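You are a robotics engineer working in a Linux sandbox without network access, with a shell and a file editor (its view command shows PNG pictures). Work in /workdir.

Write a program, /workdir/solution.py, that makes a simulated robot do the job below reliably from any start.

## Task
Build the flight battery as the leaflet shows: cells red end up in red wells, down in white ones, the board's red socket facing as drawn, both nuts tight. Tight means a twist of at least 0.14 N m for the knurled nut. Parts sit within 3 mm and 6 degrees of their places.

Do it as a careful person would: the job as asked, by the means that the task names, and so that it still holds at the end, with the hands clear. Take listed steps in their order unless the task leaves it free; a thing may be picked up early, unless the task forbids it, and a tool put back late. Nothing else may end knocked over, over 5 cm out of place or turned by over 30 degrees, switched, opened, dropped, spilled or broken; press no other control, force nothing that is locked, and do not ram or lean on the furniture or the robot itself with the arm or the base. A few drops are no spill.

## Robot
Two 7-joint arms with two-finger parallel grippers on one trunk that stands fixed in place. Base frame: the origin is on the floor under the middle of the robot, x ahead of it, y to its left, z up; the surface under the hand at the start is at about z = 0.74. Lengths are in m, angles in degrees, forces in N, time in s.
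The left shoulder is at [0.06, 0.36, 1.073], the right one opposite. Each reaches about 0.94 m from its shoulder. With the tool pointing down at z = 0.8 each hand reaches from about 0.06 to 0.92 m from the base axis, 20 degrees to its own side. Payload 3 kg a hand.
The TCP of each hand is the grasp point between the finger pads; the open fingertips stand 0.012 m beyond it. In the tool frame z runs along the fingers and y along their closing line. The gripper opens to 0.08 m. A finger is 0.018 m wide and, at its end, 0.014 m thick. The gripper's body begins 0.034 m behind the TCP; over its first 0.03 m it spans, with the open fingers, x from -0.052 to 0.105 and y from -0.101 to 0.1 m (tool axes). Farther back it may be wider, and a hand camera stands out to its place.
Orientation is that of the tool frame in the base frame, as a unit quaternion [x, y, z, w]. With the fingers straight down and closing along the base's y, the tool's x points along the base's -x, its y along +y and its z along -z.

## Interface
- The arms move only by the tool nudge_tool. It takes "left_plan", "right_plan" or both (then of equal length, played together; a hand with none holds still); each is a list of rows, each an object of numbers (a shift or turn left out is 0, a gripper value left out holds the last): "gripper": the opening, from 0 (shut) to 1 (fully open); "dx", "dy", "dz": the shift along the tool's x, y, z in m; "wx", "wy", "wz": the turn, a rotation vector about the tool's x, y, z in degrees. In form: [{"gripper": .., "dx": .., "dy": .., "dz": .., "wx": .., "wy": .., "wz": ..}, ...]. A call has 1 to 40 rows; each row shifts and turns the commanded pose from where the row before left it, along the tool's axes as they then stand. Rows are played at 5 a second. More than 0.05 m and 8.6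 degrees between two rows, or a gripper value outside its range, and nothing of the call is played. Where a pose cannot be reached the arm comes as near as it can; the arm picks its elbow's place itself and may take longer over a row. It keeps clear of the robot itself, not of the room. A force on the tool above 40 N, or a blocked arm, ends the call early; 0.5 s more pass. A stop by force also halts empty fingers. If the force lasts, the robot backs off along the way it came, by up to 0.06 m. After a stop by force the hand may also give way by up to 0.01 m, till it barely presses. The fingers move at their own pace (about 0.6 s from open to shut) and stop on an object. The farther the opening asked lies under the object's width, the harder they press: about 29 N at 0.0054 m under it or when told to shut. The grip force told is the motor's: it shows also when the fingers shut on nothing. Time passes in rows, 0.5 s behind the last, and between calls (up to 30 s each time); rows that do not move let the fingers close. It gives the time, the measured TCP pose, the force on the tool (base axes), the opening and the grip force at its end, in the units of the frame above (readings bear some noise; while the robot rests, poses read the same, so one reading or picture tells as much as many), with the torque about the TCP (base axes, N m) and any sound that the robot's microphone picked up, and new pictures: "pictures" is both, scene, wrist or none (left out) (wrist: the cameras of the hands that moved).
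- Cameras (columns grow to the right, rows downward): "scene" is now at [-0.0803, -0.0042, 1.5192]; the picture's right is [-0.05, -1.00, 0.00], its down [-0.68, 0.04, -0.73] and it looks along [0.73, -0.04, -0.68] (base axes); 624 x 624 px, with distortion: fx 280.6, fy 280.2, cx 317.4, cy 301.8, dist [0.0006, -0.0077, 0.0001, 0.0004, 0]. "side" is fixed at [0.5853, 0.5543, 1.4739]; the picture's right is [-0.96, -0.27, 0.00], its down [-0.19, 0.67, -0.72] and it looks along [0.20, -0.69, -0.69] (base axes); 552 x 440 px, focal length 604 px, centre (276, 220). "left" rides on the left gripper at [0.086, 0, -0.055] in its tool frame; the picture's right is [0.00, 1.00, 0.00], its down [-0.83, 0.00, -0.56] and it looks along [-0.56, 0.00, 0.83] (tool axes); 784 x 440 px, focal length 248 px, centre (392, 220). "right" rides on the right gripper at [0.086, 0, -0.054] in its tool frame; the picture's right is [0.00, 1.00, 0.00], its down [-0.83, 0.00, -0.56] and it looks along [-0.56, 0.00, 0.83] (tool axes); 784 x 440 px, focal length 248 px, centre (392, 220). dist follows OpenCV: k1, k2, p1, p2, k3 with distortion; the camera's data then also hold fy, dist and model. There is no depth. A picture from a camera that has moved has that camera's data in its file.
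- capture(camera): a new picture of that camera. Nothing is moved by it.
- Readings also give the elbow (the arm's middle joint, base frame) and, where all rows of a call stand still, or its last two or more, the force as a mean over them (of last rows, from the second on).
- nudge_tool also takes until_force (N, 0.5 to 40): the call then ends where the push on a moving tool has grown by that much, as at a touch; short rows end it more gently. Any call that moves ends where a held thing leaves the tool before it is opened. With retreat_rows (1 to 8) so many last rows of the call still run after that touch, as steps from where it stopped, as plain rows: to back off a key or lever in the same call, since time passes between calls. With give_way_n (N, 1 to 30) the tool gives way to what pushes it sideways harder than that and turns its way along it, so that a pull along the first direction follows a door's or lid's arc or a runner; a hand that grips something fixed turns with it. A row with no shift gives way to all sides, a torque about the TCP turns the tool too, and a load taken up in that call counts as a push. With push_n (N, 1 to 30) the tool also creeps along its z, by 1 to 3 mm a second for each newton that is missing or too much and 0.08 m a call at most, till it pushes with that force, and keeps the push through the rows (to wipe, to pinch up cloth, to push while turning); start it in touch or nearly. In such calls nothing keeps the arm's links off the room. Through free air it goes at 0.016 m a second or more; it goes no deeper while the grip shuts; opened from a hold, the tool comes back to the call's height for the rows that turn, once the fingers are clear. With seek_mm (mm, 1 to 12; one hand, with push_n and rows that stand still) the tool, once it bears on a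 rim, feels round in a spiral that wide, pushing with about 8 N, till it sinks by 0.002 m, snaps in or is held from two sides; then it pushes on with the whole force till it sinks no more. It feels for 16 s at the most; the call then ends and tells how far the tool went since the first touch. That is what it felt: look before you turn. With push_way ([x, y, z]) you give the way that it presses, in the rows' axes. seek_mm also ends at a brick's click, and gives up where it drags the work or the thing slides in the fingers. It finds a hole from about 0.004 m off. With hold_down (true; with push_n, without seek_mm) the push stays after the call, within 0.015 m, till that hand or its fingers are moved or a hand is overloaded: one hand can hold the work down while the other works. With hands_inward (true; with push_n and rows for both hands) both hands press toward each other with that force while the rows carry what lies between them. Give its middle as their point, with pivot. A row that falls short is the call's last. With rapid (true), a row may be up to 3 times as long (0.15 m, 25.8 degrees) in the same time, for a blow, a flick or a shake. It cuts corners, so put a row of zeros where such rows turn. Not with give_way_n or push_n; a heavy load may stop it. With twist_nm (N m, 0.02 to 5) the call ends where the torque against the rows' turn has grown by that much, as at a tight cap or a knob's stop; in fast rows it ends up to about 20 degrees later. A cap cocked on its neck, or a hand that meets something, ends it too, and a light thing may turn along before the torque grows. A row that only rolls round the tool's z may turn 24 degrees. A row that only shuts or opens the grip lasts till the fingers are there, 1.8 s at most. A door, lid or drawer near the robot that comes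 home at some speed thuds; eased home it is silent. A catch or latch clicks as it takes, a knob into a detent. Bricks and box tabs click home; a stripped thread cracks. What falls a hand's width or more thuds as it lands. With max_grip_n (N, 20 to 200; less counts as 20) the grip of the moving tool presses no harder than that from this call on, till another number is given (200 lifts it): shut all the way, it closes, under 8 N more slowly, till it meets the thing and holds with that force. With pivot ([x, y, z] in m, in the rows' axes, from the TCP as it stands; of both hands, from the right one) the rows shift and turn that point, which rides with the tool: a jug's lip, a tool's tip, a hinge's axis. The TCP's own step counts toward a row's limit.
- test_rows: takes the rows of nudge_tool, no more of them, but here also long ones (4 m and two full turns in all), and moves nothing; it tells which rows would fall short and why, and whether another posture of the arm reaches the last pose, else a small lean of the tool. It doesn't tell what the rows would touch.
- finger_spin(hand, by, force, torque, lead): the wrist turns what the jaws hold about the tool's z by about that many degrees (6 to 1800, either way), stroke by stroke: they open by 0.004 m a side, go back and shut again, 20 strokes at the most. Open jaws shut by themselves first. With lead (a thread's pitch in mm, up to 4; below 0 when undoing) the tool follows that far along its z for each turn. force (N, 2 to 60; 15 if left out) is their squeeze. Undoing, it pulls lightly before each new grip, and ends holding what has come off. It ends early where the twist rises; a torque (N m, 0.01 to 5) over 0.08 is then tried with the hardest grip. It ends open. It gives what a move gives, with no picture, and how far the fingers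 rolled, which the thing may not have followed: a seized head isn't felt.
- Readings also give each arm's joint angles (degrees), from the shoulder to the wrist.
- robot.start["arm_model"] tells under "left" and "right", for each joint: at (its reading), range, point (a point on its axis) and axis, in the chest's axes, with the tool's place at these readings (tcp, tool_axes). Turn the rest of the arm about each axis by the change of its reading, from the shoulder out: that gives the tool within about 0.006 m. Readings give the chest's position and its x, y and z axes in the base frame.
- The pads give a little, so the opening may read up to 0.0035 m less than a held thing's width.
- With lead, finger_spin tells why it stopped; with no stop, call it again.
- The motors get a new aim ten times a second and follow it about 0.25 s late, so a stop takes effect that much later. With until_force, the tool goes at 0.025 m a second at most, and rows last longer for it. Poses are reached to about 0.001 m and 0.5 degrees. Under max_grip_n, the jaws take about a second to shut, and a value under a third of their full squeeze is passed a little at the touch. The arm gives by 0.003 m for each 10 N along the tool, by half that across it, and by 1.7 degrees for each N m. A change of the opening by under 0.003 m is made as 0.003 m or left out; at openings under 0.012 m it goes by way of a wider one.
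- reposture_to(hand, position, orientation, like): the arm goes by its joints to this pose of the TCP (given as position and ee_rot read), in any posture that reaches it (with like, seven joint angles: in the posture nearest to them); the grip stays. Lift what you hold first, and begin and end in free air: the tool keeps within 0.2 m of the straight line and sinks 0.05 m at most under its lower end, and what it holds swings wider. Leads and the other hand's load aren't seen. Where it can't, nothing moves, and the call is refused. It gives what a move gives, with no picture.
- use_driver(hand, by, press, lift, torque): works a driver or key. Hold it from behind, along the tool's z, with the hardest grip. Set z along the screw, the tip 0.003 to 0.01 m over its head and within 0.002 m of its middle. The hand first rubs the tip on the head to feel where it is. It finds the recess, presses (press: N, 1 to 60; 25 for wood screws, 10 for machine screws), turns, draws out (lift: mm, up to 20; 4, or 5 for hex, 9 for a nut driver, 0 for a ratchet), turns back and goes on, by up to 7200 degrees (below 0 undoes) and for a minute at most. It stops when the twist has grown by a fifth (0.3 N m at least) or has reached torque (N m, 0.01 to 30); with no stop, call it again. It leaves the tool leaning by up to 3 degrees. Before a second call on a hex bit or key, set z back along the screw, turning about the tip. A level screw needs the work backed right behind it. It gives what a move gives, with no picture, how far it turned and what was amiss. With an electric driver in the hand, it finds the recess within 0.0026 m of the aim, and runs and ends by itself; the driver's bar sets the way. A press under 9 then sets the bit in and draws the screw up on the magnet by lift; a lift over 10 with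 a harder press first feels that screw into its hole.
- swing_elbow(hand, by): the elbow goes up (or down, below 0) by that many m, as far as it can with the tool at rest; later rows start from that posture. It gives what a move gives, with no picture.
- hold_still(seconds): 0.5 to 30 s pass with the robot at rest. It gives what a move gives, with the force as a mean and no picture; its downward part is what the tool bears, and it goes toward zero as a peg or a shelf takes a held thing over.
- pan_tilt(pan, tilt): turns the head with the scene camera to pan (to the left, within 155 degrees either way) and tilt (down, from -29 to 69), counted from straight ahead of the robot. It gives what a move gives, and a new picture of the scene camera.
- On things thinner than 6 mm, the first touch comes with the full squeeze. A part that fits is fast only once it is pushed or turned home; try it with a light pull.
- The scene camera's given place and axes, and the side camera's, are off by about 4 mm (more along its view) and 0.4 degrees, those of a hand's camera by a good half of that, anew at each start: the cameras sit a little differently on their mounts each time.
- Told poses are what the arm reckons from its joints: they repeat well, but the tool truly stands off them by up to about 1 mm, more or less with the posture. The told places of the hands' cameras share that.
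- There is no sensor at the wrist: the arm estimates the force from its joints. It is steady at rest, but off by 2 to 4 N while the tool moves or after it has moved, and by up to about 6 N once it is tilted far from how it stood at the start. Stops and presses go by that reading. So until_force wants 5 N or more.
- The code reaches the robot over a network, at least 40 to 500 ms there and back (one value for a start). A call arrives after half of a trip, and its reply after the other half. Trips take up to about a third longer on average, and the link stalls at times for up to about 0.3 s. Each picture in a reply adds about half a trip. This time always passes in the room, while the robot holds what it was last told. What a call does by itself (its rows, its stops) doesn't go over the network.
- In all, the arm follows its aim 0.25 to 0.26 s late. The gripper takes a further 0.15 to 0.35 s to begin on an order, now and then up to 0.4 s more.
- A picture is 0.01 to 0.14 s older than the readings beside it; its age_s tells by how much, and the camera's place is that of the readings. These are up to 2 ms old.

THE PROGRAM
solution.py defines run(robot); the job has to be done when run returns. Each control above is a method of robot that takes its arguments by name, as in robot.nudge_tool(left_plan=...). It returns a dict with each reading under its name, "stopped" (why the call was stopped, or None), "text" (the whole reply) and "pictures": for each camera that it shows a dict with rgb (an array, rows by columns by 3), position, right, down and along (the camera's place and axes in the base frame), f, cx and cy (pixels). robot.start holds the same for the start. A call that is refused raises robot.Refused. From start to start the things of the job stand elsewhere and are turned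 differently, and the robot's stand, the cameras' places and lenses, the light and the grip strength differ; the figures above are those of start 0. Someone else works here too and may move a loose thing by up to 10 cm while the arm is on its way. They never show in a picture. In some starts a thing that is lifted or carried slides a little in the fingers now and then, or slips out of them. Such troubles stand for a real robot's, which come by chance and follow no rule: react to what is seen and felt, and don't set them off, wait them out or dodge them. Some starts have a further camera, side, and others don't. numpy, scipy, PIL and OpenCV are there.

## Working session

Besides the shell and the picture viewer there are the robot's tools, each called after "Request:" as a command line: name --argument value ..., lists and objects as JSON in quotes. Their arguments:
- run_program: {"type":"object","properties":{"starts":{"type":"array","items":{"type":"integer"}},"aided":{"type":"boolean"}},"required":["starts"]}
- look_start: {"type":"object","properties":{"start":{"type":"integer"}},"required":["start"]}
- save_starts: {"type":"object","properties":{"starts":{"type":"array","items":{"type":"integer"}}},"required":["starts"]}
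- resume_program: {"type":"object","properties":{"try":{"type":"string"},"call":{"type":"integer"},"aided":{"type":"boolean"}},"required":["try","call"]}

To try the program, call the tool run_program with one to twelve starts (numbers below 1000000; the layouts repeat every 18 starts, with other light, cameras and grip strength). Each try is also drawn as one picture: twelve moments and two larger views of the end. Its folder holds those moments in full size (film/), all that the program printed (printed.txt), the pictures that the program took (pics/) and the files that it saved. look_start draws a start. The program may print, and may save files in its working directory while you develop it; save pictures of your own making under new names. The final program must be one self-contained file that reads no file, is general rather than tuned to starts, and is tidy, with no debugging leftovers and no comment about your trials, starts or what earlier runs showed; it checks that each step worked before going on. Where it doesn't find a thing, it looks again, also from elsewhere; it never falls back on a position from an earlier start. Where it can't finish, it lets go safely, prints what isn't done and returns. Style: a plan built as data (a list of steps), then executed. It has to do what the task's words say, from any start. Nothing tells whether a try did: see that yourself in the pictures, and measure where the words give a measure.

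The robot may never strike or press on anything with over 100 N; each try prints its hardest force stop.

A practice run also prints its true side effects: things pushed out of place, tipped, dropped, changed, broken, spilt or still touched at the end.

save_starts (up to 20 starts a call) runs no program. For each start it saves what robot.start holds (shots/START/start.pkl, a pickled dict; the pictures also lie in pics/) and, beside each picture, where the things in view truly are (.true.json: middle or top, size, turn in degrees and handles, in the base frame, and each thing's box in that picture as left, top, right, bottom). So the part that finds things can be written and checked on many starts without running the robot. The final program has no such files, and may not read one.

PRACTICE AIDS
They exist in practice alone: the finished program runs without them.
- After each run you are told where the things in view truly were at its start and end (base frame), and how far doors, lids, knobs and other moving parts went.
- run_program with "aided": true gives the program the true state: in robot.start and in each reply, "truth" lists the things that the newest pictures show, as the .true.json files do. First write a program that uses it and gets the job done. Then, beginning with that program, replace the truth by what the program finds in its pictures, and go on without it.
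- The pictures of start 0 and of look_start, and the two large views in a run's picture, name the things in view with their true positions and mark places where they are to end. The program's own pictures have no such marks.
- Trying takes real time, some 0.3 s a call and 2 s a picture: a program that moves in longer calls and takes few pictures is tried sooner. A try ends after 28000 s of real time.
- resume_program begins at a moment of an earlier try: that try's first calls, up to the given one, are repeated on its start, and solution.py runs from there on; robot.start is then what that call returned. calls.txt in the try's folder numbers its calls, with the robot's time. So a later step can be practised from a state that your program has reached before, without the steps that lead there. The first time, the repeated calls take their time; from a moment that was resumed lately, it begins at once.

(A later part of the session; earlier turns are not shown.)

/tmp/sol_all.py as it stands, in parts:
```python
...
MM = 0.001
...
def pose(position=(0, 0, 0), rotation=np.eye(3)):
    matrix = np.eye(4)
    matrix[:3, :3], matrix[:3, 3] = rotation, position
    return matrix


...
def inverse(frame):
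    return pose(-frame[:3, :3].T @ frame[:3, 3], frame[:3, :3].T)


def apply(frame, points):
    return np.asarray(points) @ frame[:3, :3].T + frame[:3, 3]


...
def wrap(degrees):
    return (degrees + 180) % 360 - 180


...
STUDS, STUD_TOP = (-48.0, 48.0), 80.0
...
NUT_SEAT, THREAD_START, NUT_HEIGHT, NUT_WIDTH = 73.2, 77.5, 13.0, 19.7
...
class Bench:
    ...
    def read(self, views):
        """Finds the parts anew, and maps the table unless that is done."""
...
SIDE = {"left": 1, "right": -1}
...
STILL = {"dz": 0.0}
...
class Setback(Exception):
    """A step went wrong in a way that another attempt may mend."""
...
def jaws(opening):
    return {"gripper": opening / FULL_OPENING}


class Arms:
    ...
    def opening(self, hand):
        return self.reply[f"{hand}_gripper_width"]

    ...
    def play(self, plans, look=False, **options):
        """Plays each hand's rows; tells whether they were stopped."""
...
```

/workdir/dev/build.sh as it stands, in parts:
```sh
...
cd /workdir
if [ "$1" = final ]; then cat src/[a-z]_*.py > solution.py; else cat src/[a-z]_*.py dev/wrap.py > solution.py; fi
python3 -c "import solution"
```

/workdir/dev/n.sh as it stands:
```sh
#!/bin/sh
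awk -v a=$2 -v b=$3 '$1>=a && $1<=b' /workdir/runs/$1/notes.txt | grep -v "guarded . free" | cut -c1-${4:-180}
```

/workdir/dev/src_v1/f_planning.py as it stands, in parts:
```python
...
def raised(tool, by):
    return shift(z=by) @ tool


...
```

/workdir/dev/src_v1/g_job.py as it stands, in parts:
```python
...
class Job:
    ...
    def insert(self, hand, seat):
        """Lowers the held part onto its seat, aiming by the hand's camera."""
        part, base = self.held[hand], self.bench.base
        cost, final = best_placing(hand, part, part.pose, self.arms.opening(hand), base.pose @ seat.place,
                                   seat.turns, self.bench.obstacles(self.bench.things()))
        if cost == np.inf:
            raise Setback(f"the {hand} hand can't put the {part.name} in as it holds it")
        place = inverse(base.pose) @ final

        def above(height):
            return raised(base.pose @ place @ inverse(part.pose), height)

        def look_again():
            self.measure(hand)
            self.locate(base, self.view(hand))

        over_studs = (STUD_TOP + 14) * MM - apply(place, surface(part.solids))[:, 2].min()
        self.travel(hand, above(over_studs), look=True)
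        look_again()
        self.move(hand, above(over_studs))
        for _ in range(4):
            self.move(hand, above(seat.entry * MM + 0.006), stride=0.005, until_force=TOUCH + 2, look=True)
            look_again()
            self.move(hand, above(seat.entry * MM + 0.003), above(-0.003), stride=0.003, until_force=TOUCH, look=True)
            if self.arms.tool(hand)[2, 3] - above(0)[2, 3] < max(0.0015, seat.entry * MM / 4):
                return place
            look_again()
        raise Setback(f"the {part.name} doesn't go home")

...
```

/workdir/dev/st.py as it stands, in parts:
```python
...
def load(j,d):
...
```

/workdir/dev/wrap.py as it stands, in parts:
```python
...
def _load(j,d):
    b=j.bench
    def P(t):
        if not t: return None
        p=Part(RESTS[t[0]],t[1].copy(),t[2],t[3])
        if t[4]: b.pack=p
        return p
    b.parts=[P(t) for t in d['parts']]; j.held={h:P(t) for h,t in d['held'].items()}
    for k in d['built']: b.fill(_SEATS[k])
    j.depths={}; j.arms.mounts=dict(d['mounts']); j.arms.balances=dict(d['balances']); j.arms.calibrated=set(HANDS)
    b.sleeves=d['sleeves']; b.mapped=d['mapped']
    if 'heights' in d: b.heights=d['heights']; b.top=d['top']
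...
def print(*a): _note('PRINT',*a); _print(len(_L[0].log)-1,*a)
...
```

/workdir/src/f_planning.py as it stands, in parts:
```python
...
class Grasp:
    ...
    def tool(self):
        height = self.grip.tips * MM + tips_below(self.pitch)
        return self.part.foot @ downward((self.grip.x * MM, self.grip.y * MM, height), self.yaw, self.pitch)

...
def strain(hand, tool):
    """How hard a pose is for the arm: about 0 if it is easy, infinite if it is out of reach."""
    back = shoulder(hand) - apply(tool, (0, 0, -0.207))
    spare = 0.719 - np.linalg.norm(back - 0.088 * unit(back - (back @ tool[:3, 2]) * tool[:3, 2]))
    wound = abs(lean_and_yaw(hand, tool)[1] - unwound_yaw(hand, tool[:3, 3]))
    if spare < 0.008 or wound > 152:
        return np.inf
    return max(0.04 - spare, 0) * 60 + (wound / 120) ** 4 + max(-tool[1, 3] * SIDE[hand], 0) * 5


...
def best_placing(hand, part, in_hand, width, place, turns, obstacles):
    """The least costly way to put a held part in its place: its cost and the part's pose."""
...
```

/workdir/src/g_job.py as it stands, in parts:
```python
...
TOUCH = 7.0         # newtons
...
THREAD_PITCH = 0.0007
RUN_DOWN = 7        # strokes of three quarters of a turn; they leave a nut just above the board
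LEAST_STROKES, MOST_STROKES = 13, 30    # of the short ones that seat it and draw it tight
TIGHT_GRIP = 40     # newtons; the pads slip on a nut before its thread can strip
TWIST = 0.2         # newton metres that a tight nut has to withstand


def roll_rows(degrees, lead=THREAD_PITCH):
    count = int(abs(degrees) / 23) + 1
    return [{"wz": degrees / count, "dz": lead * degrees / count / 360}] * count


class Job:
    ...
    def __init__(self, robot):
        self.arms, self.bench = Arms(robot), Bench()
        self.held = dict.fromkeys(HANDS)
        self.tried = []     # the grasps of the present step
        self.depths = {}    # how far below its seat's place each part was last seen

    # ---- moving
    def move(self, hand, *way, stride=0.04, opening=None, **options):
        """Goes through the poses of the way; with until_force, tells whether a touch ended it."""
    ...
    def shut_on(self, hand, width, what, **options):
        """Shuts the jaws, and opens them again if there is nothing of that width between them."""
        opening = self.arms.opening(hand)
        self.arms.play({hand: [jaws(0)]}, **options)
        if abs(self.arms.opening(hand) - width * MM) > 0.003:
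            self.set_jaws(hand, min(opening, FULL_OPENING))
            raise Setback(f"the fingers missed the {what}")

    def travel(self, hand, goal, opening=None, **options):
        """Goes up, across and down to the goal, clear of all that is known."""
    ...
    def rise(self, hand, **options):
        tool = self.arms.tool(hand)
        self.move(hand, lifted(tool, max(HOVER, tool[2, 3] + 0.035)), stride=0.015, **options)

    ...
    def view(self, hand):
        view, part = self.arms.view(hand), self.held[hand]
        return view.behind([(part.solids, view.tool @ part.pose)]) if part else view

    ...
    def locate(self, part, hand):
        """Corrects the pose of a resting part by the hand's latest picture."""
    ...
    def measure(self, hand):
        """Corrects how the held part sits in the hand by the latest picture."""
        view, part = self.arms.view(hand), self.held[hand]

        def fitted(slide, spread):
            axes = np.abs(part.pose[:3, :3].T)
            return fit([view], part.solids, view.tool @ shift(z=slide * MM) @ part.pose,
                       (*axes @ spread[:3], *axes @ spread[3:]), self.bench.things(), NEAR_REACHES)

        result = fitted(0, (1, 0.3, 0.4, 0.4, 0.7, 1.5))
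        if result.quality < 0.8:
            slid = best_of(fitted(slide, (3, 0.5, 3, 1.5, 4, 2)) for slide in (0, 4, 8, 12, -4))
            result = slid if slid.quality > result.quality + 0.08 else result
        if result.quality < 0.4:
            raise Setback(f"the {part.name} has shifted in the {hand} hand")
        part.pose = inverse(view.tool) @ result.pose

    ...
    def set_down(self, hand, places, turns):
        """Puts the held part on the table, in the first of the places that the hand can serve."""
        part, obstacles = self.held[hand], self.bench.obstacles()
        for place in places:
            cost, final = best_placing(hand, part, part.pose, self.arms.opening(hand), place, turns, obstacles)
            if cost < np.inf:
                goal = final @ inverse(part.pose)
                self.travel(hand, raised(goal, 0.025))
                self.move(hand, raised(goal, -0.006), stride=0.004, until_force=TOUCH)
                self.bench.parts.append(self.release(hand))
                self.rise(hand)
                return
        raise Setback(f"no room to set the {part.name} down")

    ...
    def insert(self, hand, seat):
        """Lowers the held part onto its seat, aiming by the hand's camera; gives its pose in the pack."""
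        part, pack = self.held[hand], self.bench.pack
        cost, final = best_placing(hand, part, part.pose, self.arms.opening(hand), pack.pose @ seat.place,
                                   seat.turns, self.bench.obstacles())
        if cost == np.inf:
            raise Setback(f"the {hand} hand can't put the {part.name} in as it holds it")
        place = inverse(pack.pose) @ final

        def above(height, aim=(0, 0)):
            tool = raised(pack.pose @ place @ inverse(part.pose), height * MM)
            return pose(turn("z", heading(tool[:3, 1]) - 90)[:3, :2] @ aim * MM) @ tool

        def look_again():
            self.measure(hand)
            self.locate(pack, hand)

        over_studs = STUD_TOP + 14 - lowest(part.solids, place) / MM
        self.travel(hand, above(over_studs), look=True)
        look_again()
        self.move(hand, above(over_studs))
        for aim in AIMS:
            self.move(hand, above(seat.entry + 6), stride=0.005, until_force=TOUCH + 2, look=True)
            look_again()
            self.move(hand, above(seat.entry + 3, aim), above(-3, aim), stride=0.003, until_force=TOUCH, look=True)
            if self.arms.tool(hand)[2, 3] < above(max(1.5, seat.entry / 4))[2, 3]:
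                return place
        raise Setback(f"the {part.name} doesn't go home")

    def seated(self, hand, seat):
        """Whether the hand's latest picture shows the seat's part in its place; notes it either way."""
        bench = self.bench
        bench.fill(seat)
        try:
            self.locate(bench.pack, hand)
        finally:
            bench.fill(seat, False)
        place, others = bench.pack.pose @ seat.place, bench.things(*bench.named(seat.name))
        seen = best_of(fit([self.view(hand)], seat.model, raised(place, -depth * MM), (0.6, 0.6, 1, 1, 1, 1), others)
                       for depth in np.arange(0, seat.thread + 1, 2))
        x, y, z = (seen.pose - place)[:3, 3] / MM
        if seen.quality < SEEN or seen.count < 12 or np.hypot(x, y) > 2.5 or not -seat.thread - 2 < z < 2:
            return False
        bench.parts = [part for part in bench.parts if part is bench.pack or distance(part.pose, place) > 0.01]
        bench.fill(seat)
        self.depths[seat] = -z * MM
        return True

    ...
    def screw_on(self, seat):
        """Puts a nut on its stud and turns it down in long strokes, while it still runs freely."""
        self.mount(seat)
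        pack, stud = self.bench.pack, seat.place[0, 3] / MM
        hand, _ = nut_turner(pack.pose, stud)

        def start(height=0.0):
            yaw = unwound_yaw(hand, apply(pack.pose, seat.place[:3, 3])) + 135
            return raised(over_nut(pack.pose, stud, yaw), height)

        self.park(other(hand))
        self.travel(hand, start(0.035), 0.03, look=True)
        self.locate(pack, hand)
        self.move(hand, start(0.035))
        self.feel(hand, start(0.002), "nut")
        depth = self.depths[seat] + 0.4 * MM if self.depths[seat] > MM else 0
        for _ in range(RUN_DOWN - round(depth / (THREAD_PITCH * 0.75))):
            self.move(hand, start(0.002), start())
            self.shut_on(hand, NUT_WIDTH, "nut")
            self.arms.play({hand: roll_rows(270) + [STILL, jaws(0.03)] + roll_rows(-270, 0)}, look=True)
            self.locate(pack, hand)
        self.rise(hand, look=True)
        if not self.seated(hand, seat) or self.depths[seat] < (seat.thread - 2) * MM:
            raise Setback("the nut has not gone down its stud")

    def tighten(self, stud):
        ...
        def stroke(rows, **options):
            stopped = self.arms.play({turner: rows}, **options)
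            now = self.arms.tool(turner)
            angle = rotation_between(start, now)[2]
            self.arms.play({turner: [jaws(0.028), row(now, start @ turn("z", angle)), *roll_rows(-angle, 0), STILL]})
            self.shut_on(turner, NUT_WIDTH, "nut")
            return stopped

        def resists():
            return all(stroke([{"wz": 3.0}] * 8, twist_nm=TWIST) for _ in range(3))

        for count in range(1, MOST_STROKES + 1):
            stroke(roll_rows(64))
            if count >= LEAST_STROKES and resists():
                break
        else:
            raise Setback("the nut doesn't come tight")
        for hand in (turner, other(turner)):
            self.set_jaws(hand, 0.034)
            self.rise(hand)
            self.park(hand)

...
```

```bash
cd /workdir && python3 - <<'E'
import re
p='src/g_job.py'; s=open(p).read()
def rep(a,b):
    global s
    assert s.count(a)==1,(s.count(a),a)
    s=s.replace(a,b)
rep('''RUN_DOWN = 7        # strokes of three quarters of a turn; they leave a nut just above the board
LEAST_STROKES, MOST_STROKES = 13, 30    # of the short ones that seat it and draw it tight
TIGHT_GRIP = 40     # newtons; the pads slip on a nut before its thread can strip
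TWIST = 0.2         # newton metres that a tight nut has to withstand
''','''LONG_STROKE, SHORT_STROKE = 270, 64
RUN_DOWN = 7        # long strokes; they leave a nut just above the board
FULL_TURN = 2700    # more than it takes to seat a nut, from the start of its thread
MOST_STROKES = 40   # short ones in one attempt
TIGHT_GRIP = 40     # newtons; the pads slip on a nut before its thread can strip
TWIST = 0.16        # newton metres that a tight nut has to withstand
''')
rep('''        self.depths = {}    # how far below its seat's place each part was last seen
''','''        self.strokes = dict.fromkeys(STUDS, 0)  # the long strokes begun on each nut
        self.turned = dict.fromkeys(STUDS, 0)   # how far each nut is known to have been turned
''')
rep('''            result = slid if slid.quality > result.quality + 0.08 else result
''','''            sunk = apply(inverse(view.tool), slid.pose[:3, 3])[2] - part.pose[2, 3] > 2.5 * MM
            if slid.quality > result.quality + 0.08 and (sunk or result.quality < 0.6):
                result = slid
''')
rep('''            cost, final = best_placing(hand, part, part.pose, self.arms.opening(hand), place, turns, obstacles)
            if cost < np.inf:
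                goal = final @ inverse(part.pose)
                self.travel(hand, raised(goal, 0.025))
                self.move(hand, raised(goal, -0.006), stride=0.004, until_force=TOUCH)
''','''            cost, final = best_placing(hand, part, part.pose, self.arms.opening(hand), raised(place, 0.004),
                                       turns, obstacles)
            if cost < np.inf:
                goal = final @ inverse(part.pose)
                self.travel(hand, raised(goal, 0.02))
                self.move(hand, raised(goal, -0.01), stride=0.004, until_force=TOUCH)
''')
rep('''            self.move(hand, above(seat.entry + 3, aim), above(-3, aim), stride=0.003, until_force=TOUCH, look=True)
            if self.arms.tool(hand)[2, 3] < above(max(1.5, seat.entry / 4))[2, 3]:
                return place
''','''            self.move(hand, above(seat.entry + 3, aim), above(-3, aim), stride=0.003, until_force=TOUCH)
            # A nut is not lifted again: once it has found the thread, it would take the pack along.
            if seat.thread or self.arms.tool(hand)[2, 3] < above(seat.entry / 3)[2, 3]:
                return
''')
rep('''aiming by the hand's camera; gives its pose in the pack."""''','''aiming by the hand's camera."""''')
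rep('''        self.depths[seat] = -z * MM
''','')
rep('''        pack, stud = self.bench.pack, seat.place[0, 3] / MM
''','''        pack, stud = self.bench.pack, round(seat.place[0, 3] / MM)
''')
rep('''        depth = self.depths[seat] + 0.4 * MM if self.depths[seat] > MM else 0
        for _ in range(RUN_DOWN - round(depth / (THREAD_PITCH * 0.75))):
            self.move(hand, start(0.002), start())
            self.shut_on(hand, NUT_WIDTH, "nut")
            self.arms.play({hand: roll_rows(270) + [STILL, jaws(0.03)] + roll_rows(-270, 0)}, look=True)
            self.locate(pack, hand)
        self.rise(hand, look=True)
        if not self.seated(hand, seat) or self.depths[seat] < (seat.thread - 2) * MM:
            raise Setback("the nut has not gone down its stud")
''','''        while self.strokes[stud] < RUN_DOWN:
            self.move(hand, start(0.002), start())
            self.shut_on(hand, NUT_WIDTH, "nut")
            self.strokes[stud] += 1
            self.arms.play({hand: [*roll_rows(LONG_STROKE), STILL, jaws(0.03), *roll_rows(-LONG_STROKE, 0)]}, look=True)
            self.locate(pack, hand)
            self.turned[stud] += LONG_STROKE
        self.rise(hand)
''')
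rep('''        for count in range(1, MOST_STROKES + 1):
            stroke(roll_rows(64))
            if count >= LEAST_STROKES and resists():
''','''        for _ in range(MOST_STROKES):
            stroke(roll_rows(SHORT_STROKE))
            self.turned[stud] += SHORT_STROKE
            if self.turned[stud] >= FULL_TURN and resists():
''')
open(p,'w').write(s)
p='src/f_planning.py'; s=open(p).read()
rep('''    return max(0.04 - spare, 0) * 60 + (wound / 120) ** 4 + max(-tool[1, 3] * SIDE[hand], 0) * 5
''','''    stretch = max(0.04 - spare, 0) * 60 + max(0.016 - spare, 0) * 1500
    return stretch + (wound / 120) ** 4 + max(-tool[1, 3] * SIDE[hand], 0) * 5
''')
open(p,'w').write(s)
p='dev/wrap.py'; s=open(p).read()
rep("j.depths={}; ","j.strokes=dict.fromkeys(STUDS,0); j.turned=dict.fromkeys(STUDS,0); ")
open(p,'w').write(s)
E
dev/build.sh; dev/n.sh 025_start3 15 40; dev/n.sh 025_start59 76 140 | grep -v "locate base"; cat dev/t14.py
```

```text
  15   locate base q0.98 n313/1  [ 705.2 -119.5  739.9] y105.3 t[ 0. -0.] moved [ 0.   0.2 -0.4] ERR [0.2 0.5] foot -0.1 yaw 105.0 tilt 0
  15 STEP cell red end up in the well at (-24, -17.5) t 38.9 real 58
  17   locate cell q0.68 n80/1  [559.   36.  776.6] y0.0 t[ 0. -0.] moved [-0.3 -4.7 -0. ] ERR [ 0. -2.] foot 4.1 yaw 50.0 tilt 0
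  20  pick right cell 1 yaw 90 pitch 0 w 17.3 N 23.9
  21   measure r cell q0.94 n82/6 [-2.2  0.  29.9] moved [-1.6  0.   4. ] [-0.4  0.1  0. ] z 860.9 ERR [ 0.1 -0.1] foot 0.4 yaw 65.0 tilt 0
  21   locate base q0.99 n266/1  [ 704.8 -119.8  739.9] y105.4 t[0. 0.] moved [-0.4 -0.2 -0. ] ERR [-0.2  0.2] foot -0.1 yaw 105.0 tilt 0
  23   measure r cell q0.89 n77/1 [-2.1  0.  29.8] moved [ 0.2  0.  -0. ] [-0.2  0.   0. ] z 800.8 ERR [-0.1 -0.2] foot 0.3 yaw 65.0 tilt 0
  23   locate base q0.87 n171/1  [ 704.9 -119.8  740.2] y105.2 t[ 0. -0.] moved [ 0.1 -0.   0.3] ERR [-0.1  0.2] foot 0.2 yaw 105.0 tilt 0
  24    guarded r stop off [0.6 0.  3.3] F [-0.3, -0.5, 0.7]
  26   locate base q0.85 n295/1  [ 704.9 -119.6  740.2] y105.5 t[0. 0.] moved [0.  0.1 0. ] ERR [-0.1  0.4] foot 0.2 yaw 105.0 tilt 0
  26   seated cell True q0.75 n67/2 [0.1 0.2 0.4]
  26 STEP cell red end up in the well at (24, -17.5) t 65.9 real 77
  29   locate cell q0.77 n92/1  [794.3 161.5 776.6] y-0.0 t[0. 0.] moved [-1.6 -0.5 -0.1] ERR [-0.7 -0.5] foot 0.1 yaw -3.0 tilt 0
  32  pick left cell 1 yaw 300 pitch 0 w 17.5 N 24.2
  32 PRINT cell red end up in the well at (24, -17.5): the left hand can't put the cell in as it holds it
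  34    guarded l stop off [ 0.3 -0.4  6.1] F [0.2, 0.4, -0.7]
  76  pick left cell 1 yaw 0 pitch -8 w 17.4 N 40.0
  77   measure l cell q1.00 n87/1 [ 4.3 -0.1 26. ] moved [-0.3 -0.3 -0.4] [-0.4 -0.2  0. ] z 949.9 ERR [ 0.3 -0.5] foot -20.6 yaw -180.0 tilt 90
  85 PRINT cell red end down in the well at (24, 17.5): the right hand can't put the cell in as it holds it
  87    guarded r stop off [-0.2  0.3  5.6] F [1.3, 1.0, 0.7]
  96  survey missing [] ba0(722 135 740 0.75) ce2(629 46 772 0.84) sp4(607 167 740 0.90) bo5(715 -90 740 0.89) nu6(616 -21 740 1.00) nu6(709 -2 740 1.00)
  98   seated cell False q0.00 n0/2 [0. 0. 0.]
 100   locate cell q0.89 n105/1  [630.1  43.5 772.5] y0.0 t[ 0. -0.] moved [ 1.2 -2.1  0. ] ERR [ 0.1 -0.5] foot -0.0 yaw -73.0 tilt 180
 103  pick left cell 2 yaw 270 pitch 0 w 17.4 N 39.5
 104   measure l cell q0.74 n65/6 [ 0.5  0.2 25.5] moved [ 0.2  0.2 -0.1] [0.2 0.4 0. ] z 866.9 ERR [ 0.4 -0.2] foot 0.4 yaw -73.0 tilt 180
 106   measure l cell q0.69 n61/6 [ 0.   0.2 25.4] moved [-0.5  0.  -0. ] [-0.6  0.1 -0. ] z 800.9 ERR [ 0.3 -1.6] foot 0.4 yaw -73.0 tilt 179
 107    guarded l stop off [ 0.  -0.4  3.3] F [1.2, -0.1, 1.6]
 109   seated cell True q0.92 n72/2 [-0.   0.2  0.1]
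 109 STEP spacer t 266.9 real 219
 111   locate spacer q0.94 n289/1  [606.6 167.2 740.1] y-1.7 t[-0.  0.] moved [-0.   0.2  0.1] ERR [0.6 0.2] foot 0.1 yaw 178.0 tilt 0
 114  pick left spacer 4 yaw 0 pitch 0 w 57.5 N 39.6
 115   measure l spacer q0.83 n228/1 [ 0.  -0.  13.9] moved [ 0.2 -0.  -0. ] [-0.  -0.1 -0. ] z 835.4 ERR [-0.1 -0.1] foot 0.4 yaw 90.0 tilt 0
 117   measure l spacer q0.84 n231/1 [ 0.1 -0.1 13.9] moved [ 0. -0. -0.] [ 0. -0. -0.] z 825.9 ERR [-0.2 -0.1] foot 0.9 yaw 90.0 tilt 0
 120   seated spacer True q0.92 n251/2 [ 0.  -0.1 -0.1]
 120 STEP board t 294.8 real 240
 122   locate board q0.97 n291/1  [715.8 -91.3 740.1] y-91.6 t[-0.  0.] moved [ 0.4 -1.1  0.1] ERR [-0.2 -0.3] foot 0.1 yaw -92.0 tilt 0
 125  pick left board 5 yaw 270 pitch 8 w 23.2 N 39.8
 127   measure l board q0.83 n172/1 [-2.7  0.1 18.1] moved [ 0.3  0.  -0. ] [ 0.1 -0.1 -0. ] z 833.3 ERR [ 0.4 -0.1] foot 0.3 yaw 89.0 tilt 1
 129   measure l board q0.82 n170/6 [-2.6  0.1 18. ] moved [ 0.1 -0.  -0. ] [ 0.1 -0.1  0.1] z 826.7 ERR [ 0.7 -0.3] foot 0.7 yaw 90.0 tilt 0
 132   seated board True q0.91 n158/2 [-0.   0.1  0.2]
 132 STEP screw nut 1 on t 325.5 real 262
 134   locate nut q1.00 n31/1  [709.6  -3.  740. ] y-0.0 t[ 0. -0.] moved [ 0.9 -1.   0. ] ERR [0.6 0. ] foot 0.0 yaw 145.0 tilt 0
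 137  pick left nut 6 yaw 300 pitch 0 w 18.5 N 39.6
 138   measure l nut q1.00 n28/1 [-1.1 -0.1 15.2] moved [-0.6 -0.  -0.2] [-0.1 -0.   0. ] z 833.8 ERR [-0.1 -1.5] foot -0.2 yaw 112.0 tilt 0
 140   measure l nut q1.00 n28/1 [-1.1 -0.1 15.1] moved [ 0. -0. -0.] [-0.1 -0.1 -0. ] z 826.6 ERR [ 0.6 -1.6] foot -0.4 yaw 111.0 tilt 0
from lib import *
import time
def load(s):
    P,H,top,sl=pickle.load(open(f'/tmp/bench{s}.pkl','rb')); b=Bench(); b.parts=[Part(RESTS[i],p) for i,p in P]
    b.pack,b.heights,b.top,b.sleeves,b.mapped=b.parts[0],H,top,sl,True
    return b
def gs(g): return 'NONE' if g is None else '%s%d%s'%(g.hand[0],g.pitch,'!' if g.grip.cost else '')
SEATS=[s.arguments[0] for s in PLAN if s.arguments and isinstance(s.arguments[0],Seat)]
if __name__=='__main__':
  for s in (map(int,sys.argv[1:]) if sys.argv[1:] else range(18)):
    b=load(s); t=time.time(); pack=work_spot(b); c=0; t1=time.time()-t
    out='%d spot %.3f %.3f %.0f %.1fs '%(s,*pack[:2,3],heading(pack[:3,0]),t1)
    if pack is not b.pack.pose: out+=gs(best_grasp(b,[b.pack],pack,(0,180),[]))
    else: out+='stay'
    b.pack.pose=pack; t=time.time()
    for seat in SEATS:
        parts=b.named(seat.name)
        g=best_grasp(b,parts,pack@seat.place,seat.turns,[]); out+=' | '+gs(g)
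        p=g.part if g else parts[0]
        b.parts.remove(p)
        if g and p.name=='cell' and handovers_needed(g.in_hand,seat.place): H=handover_poses(b,g.hand,g.in_hand); out+='*'+str(H and H[1][:2,3])
        elif g and best_placing(g.hand,p,g.in_hand,g.grip.width*MM,pack@seat.place,seat.turns,b.obstacles())[0]==np.inf: out+='INF'
        b.fill(seat)
    print(out,'%.0fs'%(time.time()-t))
```

```bash
cd /workdir/dev && ls /tmp/bench*.pkl | wc -l; timeout 550 python3 t14.py 2>&1 | cut -c1-200
```

```text
18
0 spot 0.600 0.210 90 2.6s l-8 | l0 | l0 | l0 | l0 | l0 | l0*[ 0.6  -0.07] | r-8! | r8 | l0 | l0 16s
1 spot 0.630 0.000 90 1.4s r0 | l0 | l0 | l0 | l0 | l-8 | l-8*[ 0.6  -0.15] | r0 | r0 | r0 | r0 9s
2 spot 0.630 0.000 90 0.8s r0 | l0 | l0 | l0 | l0 | l-8 | l-16*[0.64 0.13] | r-24 | r0 | r0 | r0 7s
3 spot 0.585 -0.060 90 3.0s r0 | r0 | l0 | l0 | l0 | l-8 | l-8*[ 0.68 -0.11] | r0 | l0 | r0 | r0 8s
4 spot 0.585 0.000 90 1.2s l0 | r0 | l0 | r0 | r0 | r0 | r0*[0.68 0.19] | r0 | r0 | r0 | r0 19s
5 spot 0.720 0.120 90 3.1s l0 | l0 | l0 | l0 | l0 | l-8 | l-8*[0.6  0.01] | l0 | l8 | l0 | l0 9s
6 spot 0.705 -0.030 90 1.7s l0 | l-8 | l0 | l0 | l0 | l0 | l0*[ 0.64 -0.19] | r0 | r0 | r0 | r0 11s
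7 spot 0.720 0.000 75 2.6s r0 | l0 | l0 | l0 | l0 | l0 | l0*[0.6  0.01] | r0 | r0 | r0 | l0 16s
8 spot 0.630 0.000 90 0.7s l0 | l0 | l0 | l0 | l0 | l0 | l0*[0.64 0.09] | l0 | r-8 | r0 | r0 9s
9 spot 0.630 0.000 90 0.8s r0 | l0 | l0 | l0 | l0 | l0 | l0*[0.64 0.09] | r0 | r0 | r0 | r0 9s
10 spot 0.675 0.045 60 4.1s l0 | l0 | l0 | l0 | l0 | l0 | l0*[ 0.68 -0.11] | r8 | r0 | l0 | l-16 9s
11 spot 0.630 0.135 90 2.0s l0 | l0 | l0 | l-8 | l0 | l-24 | l-24*[ 0.6  -0.11] | r-16 | l0 | l0 | l-8 7s
12 spot 0.602 -0.045 -93 0.5s stay | l0 | l0 | l0 | l0 | l0 | l0*[ 0.68 -0.19] | r0 | r0 | r0 | r0 11s
13 spot 0.720 -0.090 90 2.4s l-16 | l-24 | l-8 | l0 | r-16 | l-8 | l0*[0.6  0.01] | r-8 | r0 | r0 | r0 12s
14 spot 0.630 -0.015 90 0.7s r0 | l0 | l0 | l0 | l0 | l0 | l0*[ 0.64 -0.19] | r-8 | r-16 | r0 | r0 11s
15 spot 0.630 0.075 90 1.6s l0 | l0 | l0 | l0 | l0 | l0 | l0*[ 0.68 -0.07] | l-24 | r0 | r0 | r0 12s
16 spot 0.540 -0.045 90 0.8s r0 | l0 | l0 | l0 | l0 | l0 | l0*[ 0.64 -0.19] | r-24! | l0 | r0 | r0 15s
17 spot 0.765 0.000 90 3.3s l0 | l-24 | l-8 | l0 | l-16 | l-16 | l-8*[ 0.6  -0.15] | l-8 | r8 | r0 | r-16 8s
```

```bash
cd /workdir/dev && cat > build.sh <<'E'
#!/bin/sh
cd /workdir
if [ "$1" = final ]; then cat src/[a-z]_*.py > solution.py; else cat src/[a-z]_*.py dev/wrap.py > solution.py; [ -n "$1" ] && echo "$1" >> solution.py; fi
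python3 -c "import solution"
E
cat > t37.py <<'E'
"""natural slips: where the hand was, and how far since the pick"""
import pickle,glob,sys,numpy as np
np.set_printoptions(suppress=True,precision=0,linewidth=200)
for d in sorted(sum((glob.glob('/workdir/runs/%s*'%a) for a in sys.argv[1:]),[])):
    try: L=pickle.load(open(d+'/log.pkl','rb'))
    except Exception: continue
    for i,e in enumerate(L):
        if e.get('stopped') and 'left the tool' in e['stopped']:
            h='left' if 'left_plan' in e['args'] else 'right'
            k=max(j for j in range(i) if any(r.get('gripper')==0 for r in L[j]['args'].get(h+'_plan',[])))
            print(d.split('/')[-1],i,h,'pick call',k,'at',np.array(L[k][h+'_position'])*1000,'slip at',np.array(e[h+'_position'])*1000,'dt %.1f'%(e['t']-L[k]['t']),'w %.1f'%(L[k][h+'_gripper_width']*1000),'N',L[k][h+'_grasp_force'],e['stopped'][:60])
E
python3 t37.py 0; grep -l "slipped\|has moved" ../runs/02*/notes.txt; grep -h -A1 "slipped\|has moved" ../runs/025*/notes.txt | grep -v "^--" | cut -c1-250 | head -60
```

```text
019_start3 10 right pick call 9 at [ 741. -154.  800.] slip at [687. -38. 830.] dt 2.1 w 4.3 N 24.0 stopped in row 6 (right hand): the held thing left the tool;
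019_start3 76 left pick call 75 at [836. 150. 802.] slip at [758. 136. 866.] dt 1.8 w 17.5 N 23.8 stopped in row 5 (left hand): the held thing left the tool; 
019_start3 133 right pick call 132 at [626. -31. 753.] slip at [629. -50. 848.] dt 1.5 w 17.0 N 23.8 stopped in row 4 (right hand): the held thing left the tool;
020_start15 95 left pick call 94 at [827. -11. 757.] slip at [705.  40. 842.] dt 2.9 w 57.4 N 39.3 stopped in row 11 (left hand): the held thing left the tool;
020_start17 202 right pick call 201 at [760. -46. 828.] slip at [733. -79. 887.] dt 1.6 w 3.7 N 22.2 stopped in row 5 (right hand): the held thing left the tool;
020_start9 65 left pick call 64 at [726. 111. 800.] slip at [685.  66. 861.] dt 1.8 w 17.3 N 32.1 stopped in row 4 (left hand): the held thing left the tool; 
025_start10 107 right pick call 106 at [ 648. -199.  757.] slip at [ 655. -149.  850.] dt 2.9 w 23.3 N 26.4 stopped in row 10 (right hand): the held thing left the tool
025_start14 11 right pick call 10 at [656. -85. 800.] slip at [631. -63. 824.] dt 1.9 w 4.4 N 29.8 stopped in row 6 (right hand): the held thing left the tool;
025_start14 161 right pick call 160 at [ 638. -336.  756.] slip at [ 637. -229.  827.] dt 3.0 w 18.9 N 29.6 stopped in row 12 (right hand): the held thing left the tool
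025_start4 11 left pick call 10 at [686. 193. 800.] slip at [637. 186. 820.] dt 2.0 w 4.5 N 26.9 stopped in row 7 (left hand): the held thing left the tool; 
025_start4 172 right pick call 171 at [ 619. -288.  755.] slip at [ 617. -192.  870.] dt 4.0 w 18.5 N 27.6 stopped in row 15 (right hand): the held thing left the tool
025_start60 21 left pick call 20 at [640. 226. 803.] slip at [690.  82. 899.] dt 4.1 w 17.5 N 38.9 stopped in row 17 (left hand): the held thing left the tool;
025_start9 66 left pick call 65 at [726. 112. 802.] slip at [714.  98. 840.] dt 1.7 w 17.3 N 32.4 stopped in row 4 (left hand): the held thing left the tool; 
../runs/020_start15/notes.txt
../runs/020_start9/notes.txt
../runs/025_start10/notes.txt
../runs/025_start14/notes.txt
../runs/025_start15/notes.txt
../runs/025_start4/notes.txt
../runs/025_start59/notes.txt
../runs/025_start60/notes.txt
../runs/025_start9/notes.txt
 108 PRINT board: the board slipped out of the right hand
 116  survey missing [] ba0(677 46 740 0.85) bo5(651 -169 740 0.92) nu6(633 -30 740 1.00) nu6(652 167 740 1.00)
  12 PRINT set up the base: the base slipped out of the right hand
  20  survey missing [] ba0(620 -41 740 0.94) ce1(702 158 777 0.80) ce1(748 75 777 0.77) ce1~(716 105 774 0.75) ce2(677 123 777 0.72) ce1(736 133 777 0.71) ce2(770 108 777 0.64) sp4(820 -207 740 0.79) bo5(823 -54 740 0.84) nu6(638 -336 740 1.00) nu6(
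 162 PRINT screw nut 2 on: the nut slipped out of the right hand
 171  survey missing [] ba0(617 -36 740 0.71) nu6(637 -252 740 1.00)
 192 PRINT screw nut 2 on: the base has moved
 200  survey missing [] ba0(616 180 740 0.63)
 209 PRINT screw nut 2 on: the base has moved
 217  survey missing [] ba0(677 251 740 0.67)
 226 PRINT screw nut 2 on: the base has moved
 234  survey missing [] ba0(668 236 740 0.68)
  12 PRINT set up the base: the base slipped out of the left hand
  20  survey missing [] ba0(629 162 740 0.95) ce1(735 -51 777 0.79) ce1(695 -38 777 0.78) ce2(655 -26 777 0.76) ce2(748 -12 777 0.75) ce1(668 14 777 0.74) ce1(708 1 777 0.72) sp4(725 -193 740 0.92) bo5(682 -381 740 0.91) nu6(627 -192 740 1.00) nu6(62
 173 PRINT screw nut 2 on: the nut slipped out of the right hand
 181  survey missing [] ba0(615 130 740 0.75) nu6(618 -215 740 1.00)
 281 PRINT screw nut 2 on: the base has moved
 289  survey missing [] ba0(754 91 740 0.71)
 298 PRINT screw nut 2 on: the base has moved
 306  survey missing [] ba0(754 112 740 0.70)
  22 PRINT cell red end up in the well at (-24, -17.5): the cell slipped out of the left hand
  30  survey missing [] ba0(720 -32 740 0.90) ce1(682 106 772 0.88) ce1(683 222 777 0.78) ce2(638 183 777 0.75) ce1(679 181 777 0.69) ce1~(724 175 778 0.66) ce2(726 220 777 0.65) sp4(598 -3 740 0.87) bo5(818 -247 740 0.83) nu6(735 -194 740 1.00) nu6(
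  67 PRINT cell red end down in the well at (-24, 17.5): the cell slipped out of the left hand
  75  survey missing [] ba0(630 -0 740 0.80) ce1(805 134 777 0.79) ce2(726 111 777 0.78) sp4(754 -181 740 0.91) bo5(653 -327 740 0.85) nu6(726 -87 740 1.00) nu6(563 -259 740 0.95)
```

```bash
cd /workdir && dev/build.sh "_DROP.update(p=dict(cell=0.35,nut=0.5,spacer=0.4,board=0.4,base=0.3),most=5,rows=(2,18))" && tail -2 solution.py
```

```text
        _pk.dump(_L[0].log,open('log.pkl','wb')); _pk.dump(_states,open('states.pkl','wb')); open('jobs.pkl','wb').write(_zl.compress(_pk.dumps(_jobs))); open('notes.txt','w').write('\n'.join(_notes)+'\n')
_DROP.update(p=dict(cell=0.35,nut=0.5,spacer=0.4,board=0.4,base=0.3),most=5,rows=(2,18))
```

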